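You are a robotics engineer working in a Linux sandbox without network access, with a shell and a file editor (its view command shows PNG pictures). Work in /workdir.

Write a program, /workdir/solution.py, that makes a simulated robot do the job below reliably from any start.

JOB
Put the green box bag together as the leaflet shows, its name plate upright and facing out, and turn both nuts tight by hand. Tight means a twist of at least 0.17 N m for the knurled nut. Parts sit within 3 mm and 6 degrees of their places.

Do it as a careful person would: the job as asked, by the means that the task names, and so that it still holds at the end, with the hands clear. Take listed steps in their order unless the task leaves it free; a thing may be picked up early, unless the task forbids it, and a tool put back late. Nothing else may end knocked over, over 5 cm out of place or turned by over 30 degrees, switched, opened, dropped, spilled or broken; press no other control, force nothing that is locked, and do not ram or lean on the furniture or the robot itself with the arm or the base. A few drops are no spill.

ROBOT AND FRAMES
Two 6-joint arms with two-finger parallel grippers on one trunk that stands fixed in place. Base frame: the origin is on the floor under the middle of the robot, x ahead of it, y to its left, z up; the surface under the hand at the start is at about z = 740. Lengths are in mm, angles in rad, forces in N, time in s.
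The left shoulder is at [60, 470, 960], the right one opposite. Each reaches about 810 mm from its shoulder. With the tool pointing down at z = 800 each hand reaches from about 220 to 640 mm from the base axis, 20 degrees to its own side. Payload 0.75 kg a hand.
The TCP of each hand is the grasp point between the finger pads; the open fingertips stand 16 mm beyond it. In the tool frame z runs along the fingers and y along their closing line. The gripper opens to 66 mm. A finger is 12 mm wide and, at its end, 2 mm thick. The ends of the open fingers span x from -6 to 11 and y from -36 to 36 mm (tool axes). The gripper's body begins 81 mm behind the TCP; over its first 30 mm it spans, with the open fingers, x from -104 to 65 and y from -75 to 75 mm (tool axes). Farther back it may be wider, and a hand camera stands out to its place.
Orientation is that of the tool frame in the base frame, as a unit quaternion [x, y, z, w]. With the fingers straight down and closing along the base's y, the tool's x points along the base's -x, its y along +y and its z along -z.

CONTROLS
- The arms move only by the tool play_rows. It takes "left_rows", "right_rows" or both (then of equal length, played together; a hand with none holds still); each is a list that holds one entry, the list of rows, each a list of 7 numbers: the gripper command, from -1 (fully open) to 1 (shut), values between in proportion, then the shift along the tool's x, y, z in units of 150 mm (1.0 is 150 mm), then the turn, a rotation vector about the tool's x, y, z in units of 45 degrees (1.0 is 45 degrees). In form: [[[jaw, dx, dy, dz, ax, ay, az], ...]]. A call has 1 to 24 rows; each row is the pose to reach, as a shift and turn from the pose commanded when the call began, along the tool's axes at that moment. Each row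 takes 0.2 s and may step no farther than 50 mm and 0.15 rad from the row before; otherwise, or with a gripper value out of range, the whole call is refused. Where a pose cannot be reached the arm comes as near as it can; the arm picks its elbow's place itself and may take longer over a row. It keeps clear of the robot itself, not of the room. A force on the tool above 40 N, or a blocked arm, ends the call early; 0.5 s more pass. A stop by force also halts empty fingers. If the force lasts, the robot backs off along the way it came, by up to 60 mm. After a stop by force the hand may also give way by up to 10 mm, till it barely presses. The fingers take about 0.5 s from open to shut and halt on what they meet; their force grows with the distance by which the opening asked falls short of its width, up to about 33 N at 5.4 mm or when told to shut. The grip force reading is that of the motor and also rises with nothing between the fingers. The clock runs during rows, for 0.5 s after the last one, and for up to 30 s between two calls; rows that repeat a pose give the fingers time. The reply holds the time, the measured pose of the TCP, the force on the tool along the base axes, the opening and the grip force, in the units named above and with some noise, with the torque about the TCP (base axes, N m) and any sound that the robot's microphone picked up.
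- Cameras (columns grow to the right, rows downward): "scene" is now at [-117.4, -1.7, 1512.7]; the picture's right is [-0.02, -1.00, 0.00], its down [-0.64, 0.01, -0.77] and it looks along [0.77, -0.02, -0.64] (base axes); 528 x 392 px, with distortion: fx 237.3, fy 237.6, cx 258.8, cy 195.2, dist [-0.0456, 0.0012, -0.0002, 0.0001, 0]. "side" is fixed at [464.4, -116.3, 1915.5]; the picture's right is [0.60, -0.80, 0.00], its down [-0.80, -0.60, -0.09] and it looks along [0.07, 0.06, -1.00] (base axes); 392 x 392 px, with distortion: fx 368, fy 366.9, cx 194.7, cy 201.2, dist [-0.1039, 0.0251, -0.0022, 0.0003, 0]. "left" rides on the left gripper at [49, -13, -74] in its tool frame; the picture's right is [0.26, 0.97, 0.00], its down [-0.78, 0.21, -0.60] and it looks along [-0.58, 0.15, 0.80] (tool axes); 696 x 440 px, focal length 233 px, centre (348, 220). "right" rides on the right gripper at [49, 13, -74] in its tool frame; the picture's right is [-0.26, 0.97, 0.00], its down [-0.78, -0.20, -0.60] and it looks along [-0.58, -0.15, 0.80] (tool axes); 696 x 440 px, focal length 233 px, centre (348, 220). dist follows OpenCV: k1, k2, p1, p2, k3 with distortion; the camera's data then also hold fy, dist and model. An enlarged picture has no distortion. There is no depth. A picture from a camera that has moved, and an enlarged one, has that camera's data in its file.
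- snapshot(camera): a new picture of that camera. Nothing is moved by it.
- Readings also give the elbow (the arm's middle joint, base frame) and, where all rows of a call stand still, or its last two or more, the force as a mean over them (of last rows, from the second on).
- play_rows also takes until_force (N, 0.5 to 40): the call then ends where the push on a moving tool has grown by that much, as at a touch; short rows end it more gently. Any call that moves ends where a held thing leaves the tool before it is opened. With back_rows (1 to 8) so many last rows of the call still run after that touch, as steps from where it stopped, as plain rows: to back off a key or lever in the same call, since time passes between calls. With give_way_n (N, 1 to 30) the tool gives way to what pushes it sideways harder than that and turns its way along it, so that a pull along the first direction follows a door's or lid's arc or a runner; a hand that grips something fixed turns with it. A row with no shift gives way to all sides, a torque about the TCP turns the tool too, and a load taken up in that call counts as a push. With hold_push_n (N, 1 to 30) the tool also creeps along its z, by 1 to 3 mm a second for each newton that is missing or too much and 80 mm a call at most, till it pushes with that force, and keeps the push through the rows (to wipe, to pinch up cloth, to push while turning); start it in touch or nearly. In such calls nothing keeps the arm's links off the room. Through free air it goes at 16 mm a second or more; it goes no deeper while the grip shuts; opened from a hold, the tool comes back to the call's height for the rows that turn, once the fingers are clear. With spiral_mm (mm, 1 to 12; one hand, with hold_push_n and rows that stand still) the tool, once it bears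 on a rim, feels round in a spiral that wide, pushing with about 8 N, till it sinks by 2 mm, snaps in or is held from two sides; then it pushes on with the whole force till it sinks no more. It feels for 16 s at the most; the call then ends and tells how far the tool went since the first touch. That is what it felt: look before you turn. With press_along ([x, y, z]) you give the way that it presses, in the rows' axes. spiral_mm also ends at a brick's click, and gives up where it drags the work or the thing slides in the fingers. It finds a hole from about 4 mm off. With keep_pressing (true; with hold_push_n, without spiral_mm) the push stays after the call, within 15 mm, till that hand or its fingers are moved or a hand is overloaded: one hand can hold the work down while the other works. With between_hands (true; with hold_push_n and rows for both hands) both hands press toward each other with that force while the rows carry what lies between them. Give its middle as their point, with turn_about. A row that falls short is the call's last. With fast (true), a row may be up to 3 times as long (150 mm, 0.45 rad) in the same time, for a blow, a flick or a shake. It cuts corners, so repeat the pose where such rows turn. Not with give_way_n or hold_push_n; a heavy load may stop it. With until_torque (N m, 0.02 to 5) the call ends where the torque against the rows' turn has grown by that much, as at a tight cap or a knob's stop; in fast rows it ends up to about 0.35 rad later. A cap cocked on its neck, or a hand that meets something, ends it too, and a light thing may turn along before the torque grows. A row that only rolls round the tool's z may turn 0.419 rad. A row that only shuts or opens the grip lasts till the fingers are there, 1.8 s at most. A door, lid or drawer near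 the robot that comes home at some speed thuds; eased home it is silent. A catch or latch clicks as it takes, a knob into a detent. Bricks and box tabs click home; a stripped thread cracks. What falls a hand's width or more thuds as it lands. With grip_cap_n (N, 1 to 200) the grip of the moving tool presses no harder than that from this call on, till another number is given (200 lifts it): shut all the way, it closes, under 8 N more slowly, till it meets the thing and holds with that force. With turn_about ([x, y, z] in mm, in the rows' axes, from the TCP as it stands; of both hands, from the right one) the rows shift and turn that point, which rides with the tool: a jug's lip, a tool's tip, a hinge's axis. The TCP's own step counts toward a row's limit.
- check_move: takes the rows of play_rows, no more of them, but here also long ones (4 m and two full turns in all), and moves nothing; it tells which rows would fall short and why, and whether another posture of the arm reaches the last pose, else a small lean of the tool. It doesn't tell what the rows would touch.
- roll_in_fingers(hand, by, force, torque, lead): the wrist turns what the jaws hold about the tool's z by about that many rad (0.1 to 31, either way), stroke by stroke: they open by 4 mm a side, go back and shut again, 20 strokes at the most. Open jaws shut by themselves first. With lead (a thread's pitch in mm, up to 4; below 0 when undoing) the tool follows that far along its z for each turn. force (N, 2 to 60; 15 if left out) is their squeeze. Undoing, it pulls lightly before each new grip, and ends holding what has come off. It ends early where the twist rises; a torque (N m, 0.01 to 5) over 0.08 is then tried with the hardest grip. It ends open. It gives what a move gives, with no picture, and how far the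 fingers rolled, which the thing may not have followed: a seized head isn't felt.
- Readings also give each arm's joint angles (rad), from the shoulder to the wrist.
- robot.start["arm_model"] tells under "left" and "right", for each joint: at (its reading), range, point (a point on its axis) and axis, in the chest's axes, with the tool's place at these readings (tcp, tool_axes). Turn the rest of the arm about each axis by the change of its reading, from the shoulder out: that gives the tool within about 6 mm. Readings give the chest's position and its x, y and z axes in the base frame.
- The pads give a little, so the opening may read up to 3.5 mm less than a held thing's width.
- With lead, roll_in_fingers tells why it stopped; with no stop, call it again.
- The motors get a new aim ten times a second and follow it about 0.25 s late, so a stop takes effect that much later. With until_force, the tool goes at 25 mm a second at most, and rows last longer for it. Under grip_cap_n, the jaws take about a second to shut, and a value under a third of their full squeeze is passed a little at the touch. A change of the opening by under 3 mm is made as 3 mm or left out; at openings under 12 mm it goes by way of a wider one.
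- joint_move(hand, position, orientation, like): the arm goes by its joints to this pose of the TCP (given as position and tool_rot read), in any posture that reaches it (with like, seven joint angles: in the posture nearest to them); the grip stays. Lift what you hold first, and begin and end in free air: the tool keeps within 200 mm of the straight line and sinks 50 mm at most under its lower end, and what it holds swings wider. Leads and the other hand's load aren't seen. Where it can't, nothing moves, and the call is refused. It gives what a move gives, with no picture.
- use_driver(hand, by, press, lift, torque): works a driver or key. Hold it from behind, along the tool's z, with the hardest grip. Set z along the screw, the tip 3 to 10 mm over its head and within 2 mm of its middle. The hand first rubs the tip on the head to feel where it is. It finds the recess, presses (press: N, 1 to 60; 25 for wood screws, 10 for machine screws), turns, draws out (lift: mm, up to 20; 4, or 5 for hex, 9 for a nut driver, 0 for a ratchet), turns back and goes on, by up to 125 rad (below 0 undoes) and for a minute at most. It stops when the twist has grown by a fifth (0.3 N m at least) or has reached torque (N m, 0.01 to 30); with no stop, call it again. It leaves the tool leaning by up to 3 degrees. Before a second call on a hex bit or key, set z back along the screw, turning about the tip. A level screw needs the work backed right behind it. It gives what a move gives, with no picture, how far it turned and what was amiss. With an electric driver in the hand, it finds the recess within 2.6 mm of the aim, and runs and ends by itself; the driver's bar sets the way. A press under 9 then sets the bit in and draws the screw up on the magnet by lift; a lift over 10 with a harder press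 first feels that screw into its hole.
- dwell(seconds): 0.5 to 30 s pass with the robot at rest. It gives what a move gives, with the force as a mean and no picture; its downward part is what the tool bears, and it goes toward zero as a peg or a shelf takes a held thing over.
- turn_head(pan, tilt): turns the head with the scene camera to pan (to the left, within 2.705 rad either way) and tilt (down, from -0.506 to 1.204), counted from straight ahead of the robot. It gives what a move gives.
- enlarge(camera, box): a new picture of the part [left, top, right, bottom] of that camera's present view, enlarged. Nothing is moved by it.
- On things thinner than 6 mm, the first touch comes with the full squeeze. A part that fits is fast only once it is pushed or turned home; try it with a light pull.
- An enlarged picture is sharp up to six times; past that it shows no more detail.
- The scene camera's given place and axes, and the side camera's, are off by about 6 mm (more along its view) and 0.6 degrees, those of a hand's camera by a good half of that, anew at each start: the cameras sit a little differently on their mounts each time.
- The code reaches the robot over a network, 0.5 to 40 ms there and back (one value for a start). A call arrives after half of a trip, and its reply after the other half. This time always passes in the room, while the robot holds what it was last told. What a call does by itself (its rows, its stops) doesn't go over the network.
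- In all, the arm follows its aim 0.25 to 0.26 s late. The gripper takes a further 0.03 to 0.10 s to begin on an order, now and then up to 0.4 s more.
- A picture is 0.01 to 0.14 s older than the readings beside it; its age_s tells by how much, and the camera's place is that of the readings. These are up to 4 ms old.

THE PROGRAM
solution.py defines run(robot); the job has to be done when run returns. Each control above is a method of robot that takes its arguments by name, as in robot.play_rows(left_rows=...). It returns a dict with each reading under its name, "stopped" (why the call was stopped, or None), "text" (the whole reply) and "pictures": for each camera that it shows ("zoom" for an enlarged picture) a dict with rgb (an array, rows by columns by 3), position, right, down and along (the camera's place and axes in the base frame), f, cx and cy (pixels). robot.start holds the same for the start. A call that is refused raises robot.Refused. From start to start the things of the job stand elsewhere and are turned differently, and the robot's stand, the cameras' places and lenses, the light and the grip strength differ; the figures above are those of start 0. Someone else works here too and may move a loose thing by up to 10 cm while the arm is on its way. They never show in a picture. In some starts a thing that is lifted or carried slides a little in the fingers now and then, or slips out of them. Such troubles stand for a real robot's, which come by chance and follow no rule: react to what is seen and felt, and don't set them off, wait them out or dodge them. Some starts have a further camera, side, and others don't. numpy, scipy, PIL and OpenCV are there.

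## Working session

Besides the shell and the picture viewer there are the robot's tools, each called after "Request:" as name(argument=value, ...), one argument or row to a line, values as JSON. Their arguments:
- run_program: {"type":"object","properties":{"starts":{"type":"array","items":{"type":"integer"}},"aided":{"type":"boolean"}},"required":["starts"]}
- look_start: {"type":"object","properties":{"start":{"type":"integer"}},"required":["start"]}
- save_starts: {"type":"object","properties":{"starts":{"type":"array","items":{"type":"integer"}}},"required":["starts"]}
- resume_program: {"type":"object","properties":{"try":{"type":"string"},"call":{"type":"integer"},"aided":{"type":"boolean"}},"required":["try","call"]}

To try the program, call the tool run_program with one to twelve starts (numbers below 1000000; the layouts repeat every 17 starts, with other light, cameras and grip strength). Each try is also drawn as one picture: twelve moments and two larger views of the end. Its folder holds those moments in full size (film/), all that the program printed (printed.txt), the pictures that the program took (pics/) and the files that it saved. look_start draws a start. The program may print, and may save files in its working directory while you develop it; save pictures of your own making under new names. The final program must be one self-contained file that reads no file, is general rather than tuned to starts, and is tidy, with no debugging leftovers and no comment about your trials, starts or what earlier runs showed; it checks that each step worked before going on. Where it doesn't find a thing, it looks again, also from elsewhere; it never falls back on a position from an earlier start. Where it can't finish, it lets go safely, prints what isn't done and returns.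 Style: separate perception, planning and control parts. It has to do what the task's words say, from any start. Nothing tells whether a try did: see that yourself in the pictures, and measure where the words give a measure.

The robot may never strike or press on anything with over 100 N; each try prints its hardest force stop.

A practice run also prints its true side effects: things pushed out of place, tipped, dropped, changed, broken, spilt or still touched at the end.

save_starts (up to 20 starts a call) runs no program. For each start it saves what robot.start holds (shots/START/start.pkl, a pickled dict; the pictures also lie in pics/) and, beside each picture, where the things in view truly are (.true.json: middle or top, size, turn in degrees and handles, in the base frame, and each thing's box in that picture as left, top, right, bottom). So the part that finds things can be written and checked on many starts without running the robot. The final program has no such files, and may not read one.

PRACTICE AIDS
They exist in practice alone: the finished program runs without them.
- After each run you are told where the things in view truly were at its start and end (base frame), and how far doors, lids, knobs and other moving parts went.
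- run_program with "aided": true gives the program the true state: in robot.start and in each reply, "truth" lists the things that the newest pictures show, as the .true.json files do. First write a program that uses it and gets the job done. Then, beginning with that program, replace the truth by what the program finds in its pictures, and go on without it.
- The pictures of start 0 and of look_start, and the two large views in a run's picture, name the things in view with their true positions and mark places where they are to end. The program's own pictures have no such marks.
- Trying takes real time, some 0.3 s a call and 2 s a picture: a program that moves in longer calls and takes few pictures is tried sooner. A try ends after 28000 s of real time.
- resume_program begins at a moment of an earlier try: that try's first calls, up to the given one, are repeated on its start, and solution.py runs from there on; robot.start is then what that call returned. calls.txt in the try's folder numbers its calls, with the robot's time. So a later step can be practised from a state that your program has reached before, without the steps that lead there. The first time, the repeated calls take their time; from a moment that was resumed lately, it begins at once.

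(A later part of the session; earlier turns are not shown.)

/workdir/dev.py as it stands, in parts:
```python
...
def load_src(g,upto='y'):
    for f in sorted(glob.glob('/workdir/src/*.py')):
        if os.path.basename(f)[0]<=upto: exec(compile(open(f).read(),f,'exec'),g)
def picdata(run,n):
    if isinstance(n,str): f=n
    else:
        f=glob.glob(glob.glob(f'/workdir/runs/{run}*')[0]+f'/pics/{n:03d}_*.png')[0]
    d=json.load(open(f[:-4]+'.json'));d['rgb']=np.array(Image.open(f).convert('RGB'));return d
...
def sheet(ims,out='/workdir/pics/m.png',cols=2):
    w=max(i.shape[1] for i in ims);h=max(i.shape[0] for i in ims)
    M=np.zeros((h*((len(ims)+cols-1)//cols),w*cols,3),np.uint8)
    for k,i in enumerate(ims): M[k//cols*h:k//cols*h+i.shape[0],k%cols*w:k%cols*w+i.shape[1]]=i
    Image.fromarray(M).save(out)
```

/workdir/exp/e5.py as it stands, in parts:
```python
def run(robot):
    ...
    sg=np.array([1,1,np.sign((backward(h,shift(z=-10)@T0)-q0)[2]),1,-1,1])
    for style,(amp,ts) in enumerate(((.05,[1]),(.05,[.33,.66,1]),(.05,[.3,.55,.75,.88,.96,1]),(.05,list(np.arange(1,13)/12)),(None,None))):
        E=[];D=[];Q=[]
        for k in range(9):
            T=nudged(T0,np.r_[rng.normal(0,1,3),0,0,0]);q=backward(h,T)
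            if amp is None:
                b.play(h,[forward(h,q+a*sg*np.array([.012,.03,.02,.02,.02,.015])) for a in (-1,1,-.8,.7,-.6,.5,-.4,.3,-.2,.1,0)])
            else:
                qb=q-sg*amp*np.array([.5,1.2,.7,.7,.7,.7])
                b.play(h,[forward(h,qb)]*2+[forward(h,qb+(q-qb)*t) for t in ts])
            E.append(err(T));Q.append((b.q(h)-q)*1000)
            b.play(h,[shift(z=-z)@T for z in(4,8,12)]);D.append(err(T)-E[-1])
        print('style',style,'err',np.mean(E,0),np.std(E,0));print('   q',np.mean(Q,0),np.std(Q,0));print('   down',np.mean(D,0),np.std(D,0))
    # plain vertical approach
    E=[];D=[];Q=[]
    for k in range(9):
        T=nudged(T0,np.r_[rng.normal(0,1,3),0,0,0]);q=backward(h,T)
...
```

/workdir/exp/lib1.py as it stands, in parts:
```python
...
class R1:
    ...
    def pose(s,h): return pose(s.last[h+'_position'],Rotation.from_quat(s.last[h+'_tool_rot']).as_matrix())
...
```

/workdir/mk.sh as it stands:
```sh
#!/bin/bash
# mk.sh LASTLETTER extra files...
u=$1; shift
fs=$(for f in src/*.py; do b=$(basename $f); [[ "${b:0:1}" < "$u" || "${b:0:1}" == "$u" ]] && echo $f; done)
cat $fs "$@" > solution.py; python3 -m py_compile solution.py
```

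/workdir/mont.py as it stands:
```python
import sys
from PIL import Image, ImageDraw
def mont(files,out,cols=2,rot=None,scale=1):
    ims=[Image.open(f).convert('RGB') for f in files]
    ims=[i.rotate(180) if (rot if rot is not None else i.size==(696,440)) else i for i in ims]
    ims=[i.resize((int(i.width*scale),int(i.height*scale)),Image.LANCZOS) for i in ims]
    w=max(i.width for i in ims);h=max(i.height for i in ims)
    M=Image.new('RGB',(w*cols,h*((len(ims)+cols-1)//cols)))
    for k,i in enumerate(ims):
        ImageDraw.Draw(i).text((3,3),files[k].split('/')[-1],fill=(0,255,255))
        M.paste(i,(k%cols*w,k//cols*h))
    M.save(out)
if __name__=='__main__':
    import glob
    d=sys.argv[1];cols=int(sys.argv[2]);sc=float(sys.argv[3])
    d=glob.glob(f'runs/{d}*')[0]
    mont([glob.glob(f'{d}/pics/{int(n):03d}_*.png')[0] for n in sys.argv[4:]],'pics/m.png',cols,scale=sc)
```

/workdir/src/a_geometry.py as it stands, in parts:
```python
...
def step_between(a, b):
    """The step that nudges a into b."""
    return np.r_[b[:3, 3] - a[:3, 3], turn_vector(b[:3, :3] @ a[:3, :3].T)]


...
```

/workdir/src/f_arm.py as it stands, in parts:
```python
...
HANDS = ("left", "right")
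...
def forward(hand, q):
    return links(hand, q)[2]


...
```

Request:
run_program(
  starts=[0,3],
)

```text
start 0: the program crashed; ended at 21 s after 16 calls; force stops 0; side effects: none; picture: runs/007_start0/film.png
truly, at the start (base frame, mm): bag lining middle [601.0, 64.0, 788.0], turned 71.0 degrees; divider middle [478.0, 378.0, 791.0], turned -86.0 degrees; divider middle [483.0, 311.0, 791.0], turned -86.0 degrees; mirror panel middle [489.0, 239.0, 790.0], turned -86.0 degrees; name plate middle [494.0, 171.0, 762.0], turned -86.0 degrees; bag rim middle [503.0, -300.0, 757.0], turned -75.0 degrees; bag handle middle [678.0, -349.0, 776.0], turned 79.0 degrees; leather washer middle [564.0, -83.0, 744.0], turned -166.0 degrees; leather washer middle [387.0, -253.0, 744.0], turned 99.0 degrees; knurled nut middle [414.0, 168.0, 751.0], turned 87.0 degrees; knurled nut middle [387.0, 238.0, 751.0], turned 168.0 degrees; box bag middle [466.0, -50.0, 807.0], turned -90.0 degrees; panel holder middle [486.0, 277.0, 752.0], turned -86.0 degrees; rim rest middle [503.0, -300.0, 747.0], turned -75.0 degrees
truly, at the end (base frame, mm): bag lining middle [601.0, 64.0, 788.0], turned 71.0 degrees; divider middle [478.0, 378.0, 791.0], turned -86.0 degrees; divider middle [483.0, 311.0, 791.0], turned -86.0 degrees; mirror panel middle [489.0, 239.0, 790.0], turned -86.0 degrees; name plate middle [494.0, 171.0, 762.0], turned -86.0 degrees; bag rim middle [503.0, -300.0, 757.0], turned -75.0 degrees; bag handle middle [678.0, -349.0, 776.0], turned 79.0 degrees; leather washer middle [564.0, -83.0, 744.0], turned -166.0 degrees; leather washer middle [387.0, -253.0, 744.0], turned 99.0 degrees; knurled nut middle [414.0, 168.0,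 751.0], turned 87.0 degrees; knurled nut middle [387.0, 238.0, 751.0], turned 168.0 degrees; box bag middle [466.0, -50.0, 807.0], turned -90.0 degrees; panel holder middle [486.0, 277.0, 752.0], turned -86.0 degrees; rim rest middle [503.0, -300.0, 747.0], turned -75.0 degrees
[ 1.07  0.58  1.12 -0.    1.44  1.07]
down dq [  0.     5.75  23.75  -0.   -29.5    0.  ]
dwell [-3.2   4.18 -7.09 16.   10.   -6.  ]
dwell [-3.1   4.08 -6.99 16.   10.   -6.  ]
dwell [-3.    3.82 -6.99 14.   10.   -6.  ]
dwell [-2.9   4.12 -7.19 14.   10.   -6.  ]
still [-2.9   4.12 -7.19 14.   10.   -6.  ]
still [-2.8   4.02 -7.19 14.   10.   -6.  ]
still [-2.54  4.02 -7.19 14.    8.   -6.  ]
still [-2.54  3.92 -7.19 14.    8.   -6.  ]
still [-2.44  3.92 -7.29 14.    8.   -6.  ]
still [-2.44  3.92 -7.29 14.    8.   -6.  ]
Traceback (most recent call last):
  File "solution.py", line 592, in run
    b.play(h,[forward(h,qb)]*2+[forward(h,qb+(q-qb)*t) for t in ts])
    ~~~~~~^^^^^^^^^^^^^^^^^^^^^^^^^^^^^^^^^^^^^^^^^^^^^^^^^^^^^^^^^^
  File "solution.py", line 546, in play
    s.cmd[h]=T.copy();r=s.call('play_rows',**{h+'_rows':[rows]},**k)
                        ~~~~~~^^^^^^^^^^^^^^^^^^^^^^^^^^^^^^^^^^^^^^
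  File "solution.py", line 536, in call
    r=getattr(s.r,name)(**k)
Refused: row 1 steps farther than a row can; nothing moved

start 3: the program crashed; ended at 21 s after 16 calls; force stops 0; side effects: none; picture: runs/007_start3/film.png
truly, at the start (base frame, mm): bag lining middle [599.0, 172.0, 788.0], turned 144.0 degrees; divider middle [393.0, 278.0, 791.0], turned -83.0 degrees; divider middle [401.0, 211.0, 791.0], turned -83.0 degrees; mirror panel middle [410.0, 140.0, 790.0], turned -83.0 degrees; name plate middle [419.0, 72.0, 762.0], turned -83.0 degrees; bag rim middle [416.0, -352.0, 757.0], turned -104.0 degrees; bag handle middle [563.0, -286.0, 776.0], turned -86.0 degrees; leather washer middle [622.0, -232.0, 744.0], turned 41.0 degrees; leather washer middle [319.0, -195.0, 744.0], turned 73.0 degrees; knurled nut middle [263.0, -13.0, 751.0], turned 49.0 degrees; knurled nut middle [317.0, 200.0, 751.0], turned 123.0 degrees; box bag middle [466.0, -100.0, 807.0], turned -90.0 degrees; panel holder middle [406.0, 177.0, 752.0], turned -83.0 degrees; rim rest middle [416.0, -352.0, 747.0], turned -104.0 degrees
truly, at the end (base frame, mm): bag lining middle [599.0, 172.0, 788.0], turned 144.0 degrees; divider middle [393.0, 278.0, 791.0], turned -83.0 degrees; divider middle [401.0, 211.0, 791.0], turned -83.0 degrees; mirror panel middle [410.0, 140.0, 790.0], turned -83.0 degrees; name plate middle [419.0, 72.0, 762.0], turned -83.0 degrees; bag rim middle [416.0, -352.0, 757.0], turned -104.0 degrees; bag handle middle [563.0, -286.0, 776.0], turned -86.0 degrees; leather washer middle [622.0, -232.0, 744.0], turned 41.0 degrees; leather washer middle [319.0, -195.0, 744.0], turned 73.0 degrees; knurled nut middle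 [263.0, -13.0, 751.0], turned 49.0 degrees; knurled nut middle [317.0, 200.0, 751.0], turned 123.0 degrees; box bag middle [466.0, -100.0, 807.0], turned -90.0 degrees; panel holder middle [406.0, 177.0, 752.0], turned -83.0 degrees; rim rest middle [416.0, -352.0, 747.0], turned -104.0 degrees
[ 1.07  0.58  1.12 -0.    1.44  1.07]
down dq [  0.     5.75  23.75  -0.   -29.5    0.  ]
dwell [-3.47  4.2  -7.98 20.    6.   -8.  ]
dwell [-3.37  4.   -7.88 20.    6.   -8.  ]
dwell [-3.27  3.9  -7.78 20.    6.   -8.  ]
dwell [-3.17  3.64 -7.79 18.    6.   -8.  ]
still [-3.07  3.64 -7.79 18.    6.   -8.  ]
still [-3.43  3.34 -8.18 18.    8.   -8.  ]
still [-3.33  3.34 -8.18 18.    8.   -8.  ]
still [-3.33  3.24 -8.18 18.    8.   -8.  ]
still [-3.23  3.24 -8.18 18.    8.   -8.  ]
still [-3.23  3.24 -8.18 18.    8.   -8.  ]
Traceback (most recent call last):
  File "solution.py", line 592, in run
    b.play(h,[forward(h,qb)]*2+[forward(h,qb+(q-qb)*t) for t in ts])
    ~~~~~~^^^^^^^^^^^^^^^^^^^^^^^^^^^^^^^^^^^^^^^^^^^^^^^^^^^^^^^^^^
  File "solution.py", line 546, in play
    s.cmd[h]=T.copy();r=s.call('play_rows',**{h+'_rows':[rows]},**k)
                        ~~~~~~^^^^^^^^^^^^^^^^^^^^^^^^^^^^^^^^^^^^^^
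  File "solution.py", line 536, in call
    r=getattr(s.r,name)(**k)
Refused: row 1 steps farther than a row can; nothing moved
```

```bash
cd /workdir && python3 - <<'E'
s=open('exp/e5.py').read()
s=s.replace("qb=q-sg*amp*np.array([.5,1.2,.7,.7,.7,.7])","qb=q-sg*amp*np.array([.4,1.0,.5,.6,.6,.5])").replace("[forward(h,qb)]*2+","[forward(h,(q+qb)/2)]+[forward(h,qb)]*2+")
open('exp/e5.py','w').write(s)
E
./mk.sh f exp/lib1.py exp/e5.py
```

```text
(no output)
```

Request:
run_program(
  starts=[3],
)

```text
start 3: the program ran to its end; ended at 198 s after 121 calls; force stops 0; side effects: none; picture: runs/008_start3/film.png
truly, at the start (base frame, mm): bag lining middle [599.0, 172.0, 788.0], turned 144.0 degrees; divider middle [393.0, 278.0, 791.0], turned -83.0 degrees; divider middle [401.0, 211.0, 791.0], turned -83.0 degrees; mirror panel middle [410.0, 140.0, 790.0], turned -83.0 degrees; name plate middle [419.0, 72.0, 762.0], turned -83.0 degrees; bag rim middle [416.0, -352.0, 757.0], turned -104.0 degrees; bag handle middle [563.0, -286.0, 776.0], turned -86.0 degrees; leather washer middle [622.0, -232.0, 744.0], turned 41.0 degrees; leather washer middle [319.0, -195.0, 744.0], turned 73.0 degrees; knurled nut middle [263.0, -13.0, 751.0], turned 49.0 degrees; knurled nut middle [317.0, 200.0, 751.0], turned 123.0 degrees; box bag middle [466.0, -100.0, 807.0], turned -90.0 degrees; panel holder middle [406.0, 177.0, 752.0], turned -83.0 degrees; rim rest middle [416.0, -352.0, 747.0], turned -104.0 degrees
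truly, at the end (base frame, mm): bag lining middle [599.0, 172.0, 788.0], turned 144.0 degrees; divider middle [393.0, 278.0, 791.0], turned -83.0 degrees; divider middle [401.0, 211.0, 791.0], turned -83.0 degrees; mirror panel middle [410.0, 140.0, 790.0], turned -83.0 degrees; name plate middle [419.0, 72.0, 762.0], turned -83.0 degrees; bag rim middle [416.0, -352.0, 757.0], turned -104.0 degrees; bag handle middle [563.0, -286.0, 776.0], turned -86.0 degrees; leather washer middle [622.0, -232.0, 744.0], turned 41.0 degrees; leather washer middle [319.0, -195.0, 744.0], turned 73.0 degrees; knurled nut middle [263.0, -13.0, 751.0], turned 49.0 degrees; knurled nut middle [317.0, 200.0, 751.0], turned 123.0 degrees; box bag middle [466.0, -100.0, 807.0], turned -90.0 degrees; panel holder middle [406.0, 177.0, 752.0], turned -83.0 degrees; rim rest middle [416.0, -352.0, 747.0], turned -104.0 degrees
[ 1.07  0.58  1.12 -0.    1.44  1.07]
down dq [  0.     5.75  23.75  -0.   -29.5    0.  ]
dwell [-3.47  4.2  -7.98 20.    6.   -8.  ]
dwell [-3.37  4.   -7.88 20.    6.   -8.  ]
dwell [-3.27  3.9  -7.78 20.    6.   -8.  ]
dwell [-3.17  3.64 -7.79 18.    6.   -8.  ]
still [-3.07  3.64 -7.79 18.    6.   -8.  ]
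still [-3.43  3.34 -8.18 18.    8.   -8.  ]
still [-3.33  3.34 -8.18 18.    8.   -8.  ]
still [-3.33  3.24 -8.18 18.    8.   -8.  ]
still [-3.23  3.24 -8.18 18.    8.   -8.  ]
still [-3.23  3.24 -8.18 18.    8.   -8.  ]
style 0 err [-0.12  2.38 -2.65 10.89  1.78 -5.33] [0.39 0.26 0.29 1.37 1.13 1.89]
   q [ 0.35  4.96  0.45 -3.33  5.44 -5.54] [0.83 1.5  2.82 0.94 2.07 2.03]
   down [ -0.24  -0.48 -12.48  -0.44   1.11   1.11] [0.53 0.34 0.26 1.26 1.66 1.37]
style 1 err [ 0.54  2.74 -3.82 10.22  3.33 -0.89] [0.3  0.64 1.03 2.39 2.49 1.37]
   q [-2.29  5.63  3.62 -2.    1.93 -3.29] [1.21 1.86 4.08 1.41 2.98 1.89]
   down [ -0.14  -0.26 -11.49  -1.11   0.22   1.11] [0.46 0.47 1.26 2.13 2.57 0.99]
style 2 err [ 1.09  2.76 -3.75  9.33  1.33 -0.  ] [0.45 0.27 0.61 1.33 2.11 2.67]
   q [-2.2   3.97  5.4  -2.67 -0.96 -2.97] [0.81 2.34 4.13 2.36 3.41 2.13]
   down [ -0.25  -0.12 -11.33   0.22   0.22   0.  ] [0.35 0.26 0.58 0.63 1.13 0.  ]
style 3 err [ 0.28  2.96 -4.85 10.44  4.22 -1.78] [0.44 0.65 1.1  4.19 1.47 2.2 ]
   q [-2.33  5.84  7.1  -1.22 -0.98 -4.67] [1.33 2.26 1.95 1.81 2.05 1.85]
   down [  0.08  -0.7  -10.35  -2.44  -0.44   0.44] [0.6  0.54 1.14 2.45 1.83 0.83]
style 4 err [ -2.54   4.33 -11.87  23.78  12.89   1.11] [0.43 0.5  1.52 2.2  1.66 1.91]
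   q [ 0.17 17.76 10.01  0.33 -0.02  0.39] [1.3  2.2  2.14 1.63 2.96 1.59]
   down [  1.37  -2.26  -5.48 -11.33  -6.     0.22] [0.26 0.51 1.06 2.11 1.33 0.63]
plain err [-1.31  2.61 -8.61 17.33  8.44  0.  ] [0.78 0.54 1.71 3.27 1.57 0.  ]
   q [ 0.22 15.05  3.19  0.    1.61 -0.67] [1.72 3.98 2.34 0.   1.32 1.54]
   down [ 0.33 -0.55 -8.51 -6.89 -3.11  0.67] [0.26 0.34 0.75 1.66 1.66 0.94]
```

```bash
cd /workdir
cat t3.py; head -12 t5.py; python3 - <<'E'
from dev import *
load_src(globals(),'f')
for s in range(0,17):
    d=pickle.load(open(f'shots/{s}/start.pkl','rb'))
    e=[step_between(forward(h,np.delete(d[h+'_joint angles'],2)),pose(d[h+'_position'],Rotation.from_quat(d[h+'_tool_rot']).as_matrix()))[:3] for h in HANDS]
    p=d['pictures']
    def med(c,sl): return np.median(p[c]['rgb'][sl].reshape(-1,3),0).astype(int)
    print(s,np.round(e,1).ravel(),d['chest position'],d['head pan, tilt'],np.round(p['scene']['position']),round(p['scene']['f']),round(p['left']['f'],1),p['left']['cx'],med('scene',np.s_[280:300,200:330]),med('left',np.s_[50:200,200:500]),med('right',np.s_[50:200,200:500]))
print([k for k in d], [k for k in p['scene']],[k for k in p['left']])
E
```

```text
from dev import *
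load_src(globals(),'f')
from scipy.optimize import least_squares
D=pickle.load(open('bagcams.pkl','rb'))
def rd(r,h): return pose(r[h+'_position'],Rotation.from_quat(r[h+'_tool_rot']).as_matrix())
def grav(h,q):
    p,a,T=links(h,q);M=[(1,(p[1]+p[2])/2*.6+.4*p[2],.8),(2,(p[2]+p[3])/2,.75),(5,p[4]+100*T[:3,2],.9)]
    t=np.zeros(6)
    for j in range(6):
        for k,c,m in M:
            if j<=k: t[j]+=a[j]@np.cross((c-p[j])/1000,[0,0,-9.8*m])
    return t
for h in HANDS:
    X=[(np.delete(r[h+'_joint angles'],2),T,C,backward(h,c[h],False),rd(r,h)) for cam,r,c,T,C,tag in D if cam==h]
    X=[(backward(h,R,False),T,np.linalg.cholesky(np.linalg.inv(C+np.diag([.2,.2,.2,.001,.001,.001])**2)).T,c,grav(h,q)) for q,T,C,c,R in X]
    for name,use in(('off',[]),('sag',[0]),('sag+hyst',[0,1]),('sag+base',[0,2]),('sag+base+hyst',[0,1,2]),('all',[0,1,2,3])):
        def res(x,raw=False):
            k=[x[12+6*i:18+6*i]*(i in use) for i in range(4)]
            out=[]
            for q,T,W,c,g in X:
                e=step_between(nudged(forward(h,q+x[:6]+k[0]*g+k[1]*np.tanh((c-q-[0,-.012,.008,0,-.008,0])/.004)+k[3]*np.tanh(g/.05)),k[2]*[100,100,100,0,0,0])@nudged(nominal_mount(h),x[6:12]),T)
                out.append(e*[1,1,1,1/DEG,1/DEG,1/DEG] if raw else W@e)
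            return np.array(out) if raw else np.concatenate(out+[x[6:12]/[3.5,3.5,3.5,.006,.006,.006],x[12:]/.03,x[:6]/.04])
        s=least_squares(res,np.zeros(36));print(h,name,round(s.cost*2/len(X)/6,2),'res',res(s.x,1).std(0));print('    ',s.x[:6]*1000,s.x[6:9],s.x[9:12]/DEG,*[(s.x[12+6*i:18+6*i]*1000).round(1) for i in use])
from dev import *
import inspect
load_src(globals(),'f')
def finger(s,zt=16,b0=-1.9,f0=7.5,b1=-17,f1=17,y0=0.3,y1=3,t0=1.5,t1=22,of0=8.7,of1=20,ob1=-12):
    z1=-40
    tip=np.array([(b0,y0,zt),(f0,y0,zt),(b1,y1,z1),(f1,y1,z1),(b0,t0,zt),(of0,t0,zt),(ob1,t1,z1),(of1,t1,z1)])
    return Shape([('black',mirrored(tip,y=s))],grain=1,keep=lambda p:p[:,2]>-30)
p={k:v.default for k,v in inspect.signature(finger).parameters.items() if k!='s'};free='zt b0 f0 b1 y0 y1 t0 t1 of1'.split();p0=dict(p)
def build(p): q=dict(p);q['of0']=q['f0'];q['ob1']=q['b1'];q['f1']=q['of1'];return [finger(s,**q) for s in(1,-1)]
IT=[]
for h,ns,gs in(('right',(5,7,9,11,14),(66,49.9,33,16.9,0)),('left',(17,19,22,24,26),(66,49.9,33,16.1,0))):
    IT.append(dict(h=h,s=0,cam=nominal_mount(h),v=[(Picture(picdata('004',n)),g) for n,g in zip(ns,gs)]))
0 [ 0.2 -0.3  0.1 -0.1 -0.4  0.2] [-0.1, 0.1, 959.9] [-0.019, 0.696] [-117.   -2. 1513.] 237 233.1 348.0 [176 160 147] [179 163 147] [177 162 147]
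1 [-0.1  0.1 -0.2  0.3 -0.3  0.6] [0.1, 0.1, 959.9] [-0.199, 1.033] [-138.  -14. 1486.] 231 233.1 348.0 [78 75 69] [177 158 139] [190 177 155]
2 [-0.3 -0.2 -0.3 -0.2  0.   0.2] [-0.0, 0.1, 959.9] [-0.159, 0.716] [-119.  -14. 1511.] 240 233.1 348.0 [193 182 179] [229 205 190] [194 181 171]
3 [ 0.4  0.4 -0.1 -0.6  0.1  0.2] [-0.1, -0.1, 960.0] [-0.065, 0.773] [-121.   -6. 1506.] 235 233.1 348.0 [65 58 52] [178 159 141] [149 130 106]
4 [ 0.2  0.4  0.3 -0.5  0.6 -0. ] [0.1, 0.0, 959.9] [-0.119, 0.829] [-124.  -10. 1501.] 261 233.1 348.0 [82 71 60] [183 173 156] [183 168 148]
5 [-0.2 -0.  -0.4  0.4  0.2  0.1] [0.0, 0.1, 959.9] [0.227, 0.805] [-125.   19. 1503.] 236 233.1 348.0 [67 63 64] [169 164 163] [ 84 116 117]
6 [ 0.   0.1  0.1 -0.2 -0.2 -0.1] [0.0, -0.1, 960.2] [0.112, 0.833] [-125.    9. 1501.] 260 233.1 348.0 [86 78 75] [231 218 201] [165 154 142]
7 [ 0.  -0.3 -0.2 -0.  -0.2  0.2] [-0.1, 0.1, 959.9] [-0.009, 0.92] [-128.   -1. 1493.] 285 233.1 348.0 [68 63 58] [171 155 138] [166 151 131]
8 [-0.  -0.4 -0.1  0.1 -0.2 -0.1] [-0.1, 0.1, 959.9] [-0.08, 0.887] [-127.   -6. 1496.] 298 233.1 348.0 [71 63 58] [178 162 146] [167 131  97]
9 [ 0.2 -0.4  0.4  0.5  0.   0.1] [-0.1, 0.1, 960.1] [-0.082, 0.77] [-121.   -7. 1506.] 289 233.1 348.0 [191 172 158] [177 158 143] [204 182 165]
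10 [-0.3 -0.3  0.1  0.7 -0.5  0.5] [-0.0, -0.0, 959.8] [-0.175, 0.754] [-121.  -15. 1508.] 250 233.1 348.0 [171 158 142] [179 152 131] [187 174 157]
11 [ 0.1  0.  -0.5  0.1  0.  -0.3] [0.1, -0.0, 959.9] [-0.002, 0.852] [-125.   -0. 1499.] 241 233.1 348.0 [71 65 60] [193 178 160] [178 162 148]
12 [ 0.3  0.3 -0.2 -0.4 -0.1  0.3] [0.1, 0.1, 959.9] [-0.023, 1.011] [-135.   -2. 1487.] 272 233.1 348.0 [73 71 66] [195 171 150] [149 132 112]
13 [-0.1 -0.4  0.4 -0.1  0.   0.7] [-0.1, 0.1, 960.0] [-0.056, 1.014] [-135.   -4. 1487.] 284 233.1 348.0 [74 70 66] [133 144 114] [153 145 132]
14 [-0.  -0.1 -0.1 -0.1  0.1  0.1] [-0.2, -0.1, 960.2] [0.152, 0.899] [-129.   12. 1496.] 279 233.1 348.0 [78 72 67] [206 192 174] [182 163 144]
15 [ 0.2  0.   0.4  0.4 -0.1  0.4] [0.1, 0.1, 959.9] [-0.002, 0.841] [-124.   -0. 1500.] 277 233.1 348.0 [78 71 64] [187 172 154] [194 172 153]
16 [-0.2  0.  -0.4 -0.1  0.1  0.5] [-0.1, -0.1, 959.9] [0.173, 0.979] [-134.   13. 1489.] 280 233.1 348.0 [74 68 61] [181 168 150] [161 156 140]
['stopped', 'text', 'clock', 'left_position', 'left_tool_rot', 'left_ft_force', 'left_moment', 'left_finger_gap', 'left_grip_force', 'left_joint angles', 'left_elbow', 'right_position', 'right_tool_rot', 'right_ft_force', 'right_moment', 'right_finger_gap', 'right_grip_force', 'right_joint angles', 'right_elbow', 'chest position', 'chest axes', 'head pan, tilt', 'pictures', 'arm_model'] ['position', 'right', 'down', 'along', 'f', 'cx', 'cy', 'fy', 'dist', 'model', 'age_s', 'rgb'] ['position', 'right', 'down', 'along', 'f', 'cx', 'cy', 'age_s', 'rgb']
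```

```bash
cd /workdir && python3 - <<'E'
from dev import *
ims=[]
for s in (1,2,4,5,7,8,10,11,13,14,15,16):
    d=pickle.load(open(f'shots/{s}/start.pkl','rb'));p=d['pictures']
    im=p['scene']['rgb'][110:340,90:440]
    ims.append(cv2.resize(im,None,fx=1.4,fy=1.4,interpolation=cv2.INTER_CUBIC))
sheet(ims,cols=3)
E
```

```text
(no output)
```

View /workdir/pics/m.png

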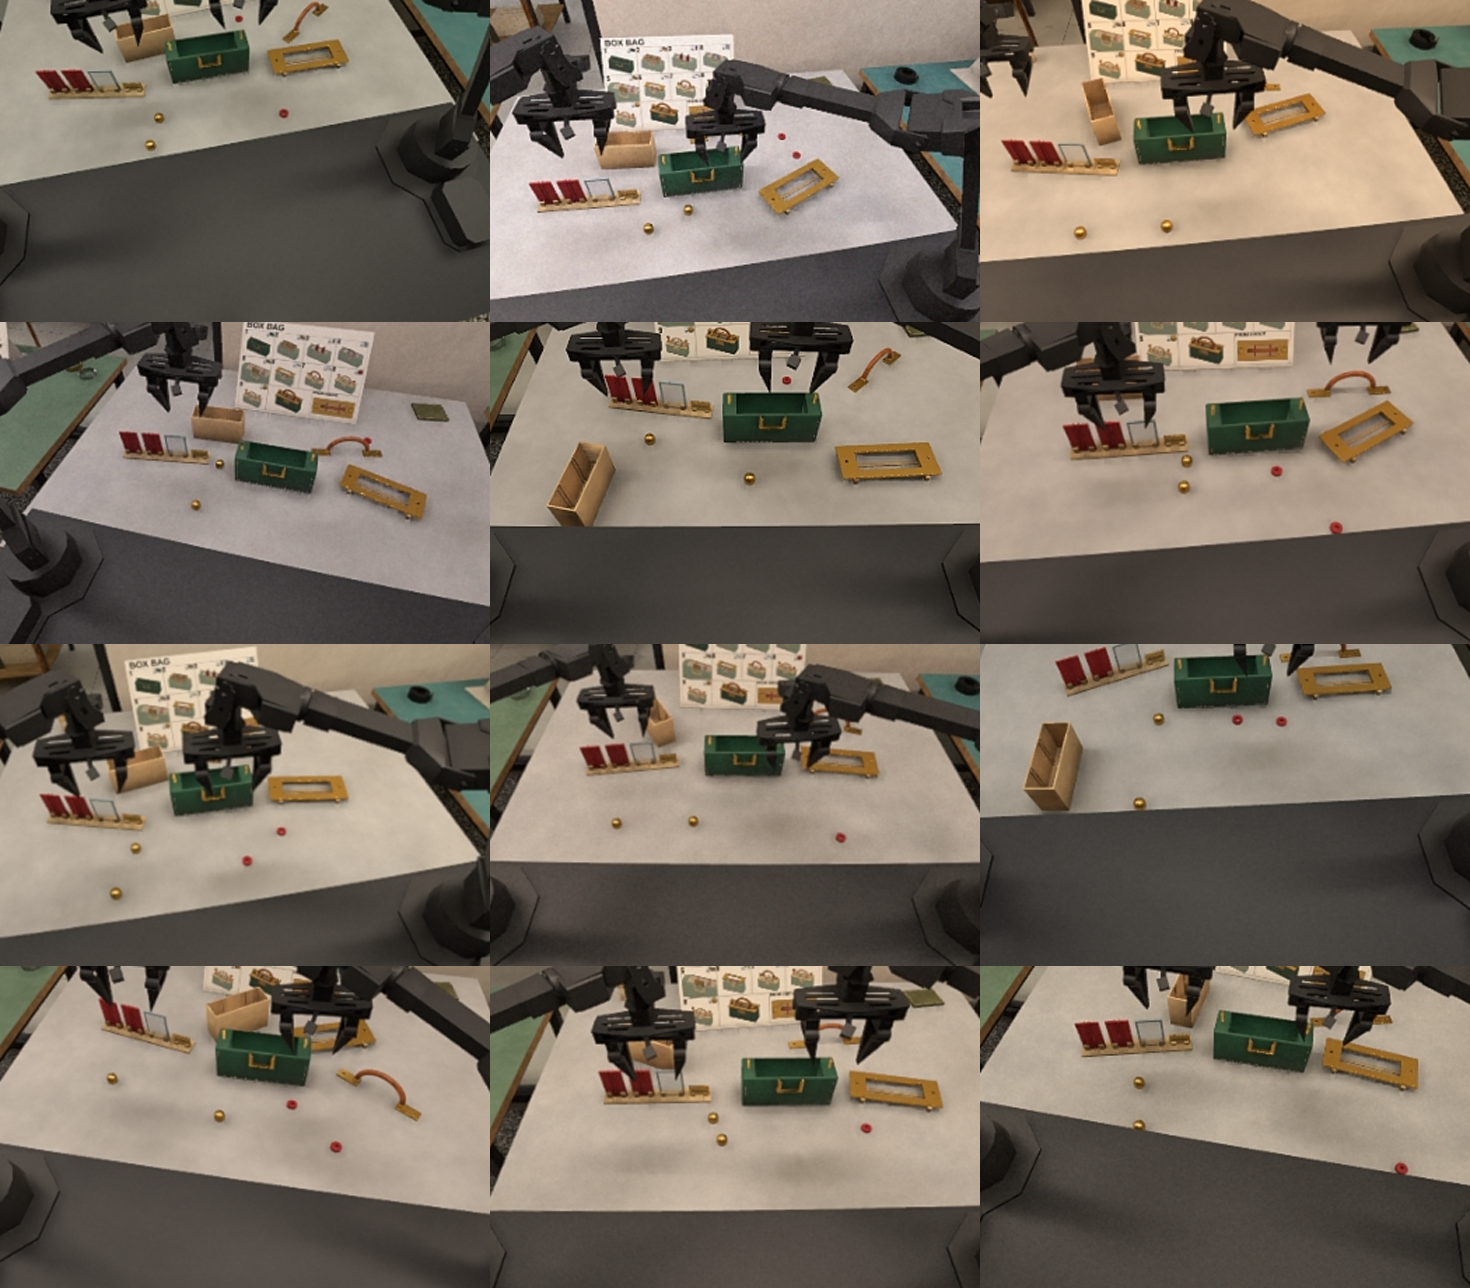

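```bash
cd /workdir && python3 t3.py 2>&1 | grep -A1 -E "off|sag\+base " ; python3 - <<'E'
from dev import *
a=picdata('003',11);b=picdata('003',12)
for k in('position','right','along','f','cx','cy'): print(k,a[k],b[k])
a=picdata('003',3);b=picdata('003',4)
for k in('position','right','along','f','cx','cy'): print(k,a[k],b[k])
E
python3 mont.py 005 3 0.72 63 65 68 70 73 75 85 89 96 185 189 191
```

```text
left off 2.06 res [0.57 0.44 0.95 0.09 0.15 0.07]
     [-4.8   5.55 -0.21  0.85 12.02 23.41] [-1.97 -0.45  1.35] [-0.1  -0.34 -0.02]
--
left sag+base 1.4 res [0.46 0.34 0.89 0.09 0.12 0.06]
     [-2.88  5.83  9.5   0.87 11.08 25.36] [-0.42 -0.7   3.09] [-0.12 -0.52 -0.03] [ 0.  -0.1 -1.5  3.9  3.1 -0. ] [19.2 -2.4 32.6  0.   0.   0. ]
--
right off 12.59 res [1.36 1.45 0.79 0.23 0.35 0.12]
     [-10.05  -2.55   4.86  48.32 -17.79 -17.69] [-0.52 -0.8   2.45] [ 0.07 -0.48 -0.02]
--
right sag+base 0.65 res [0.35 0.28 0.27 0.05 0.13 0.07]
     [-17.68   4.66  -5.26  48.52 -20.91 -25.42] [-2.03 -1.43  3.88] [-0.03 -0.15 -0.03] [-0.  -0.1 -1.1 -3.1  0.3  0. ] [-74.6 -14.8  -2.8   0.    0.    0. ]
position [355.3, -31.8, 1077.8] [355.3, -31.8, 1077.8]
right [0.2486, 0.9676, 0.0428] [0.2486, 0.9676, 0.0428]
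along [0.7041, -0.1501, -0.6941] [0.7041, -0.1501, -0.6941]
f 233.1 540.7
cx 348.0 348.7
cy 220.0 426.0
position [-117.4, -1.8, 1512.7] [-117.4, -1.7, 1512.7]
right [-0.0195, -0.9998, 0.0] [-0.0195, -0.9998, 0.0]
along [0.767, -0.0149, -0.6415] [0.767, -0.0149, -0.6415]
f 237.3 1414.2
cx 258.8 205.4
cy 195.2 -63.3
```

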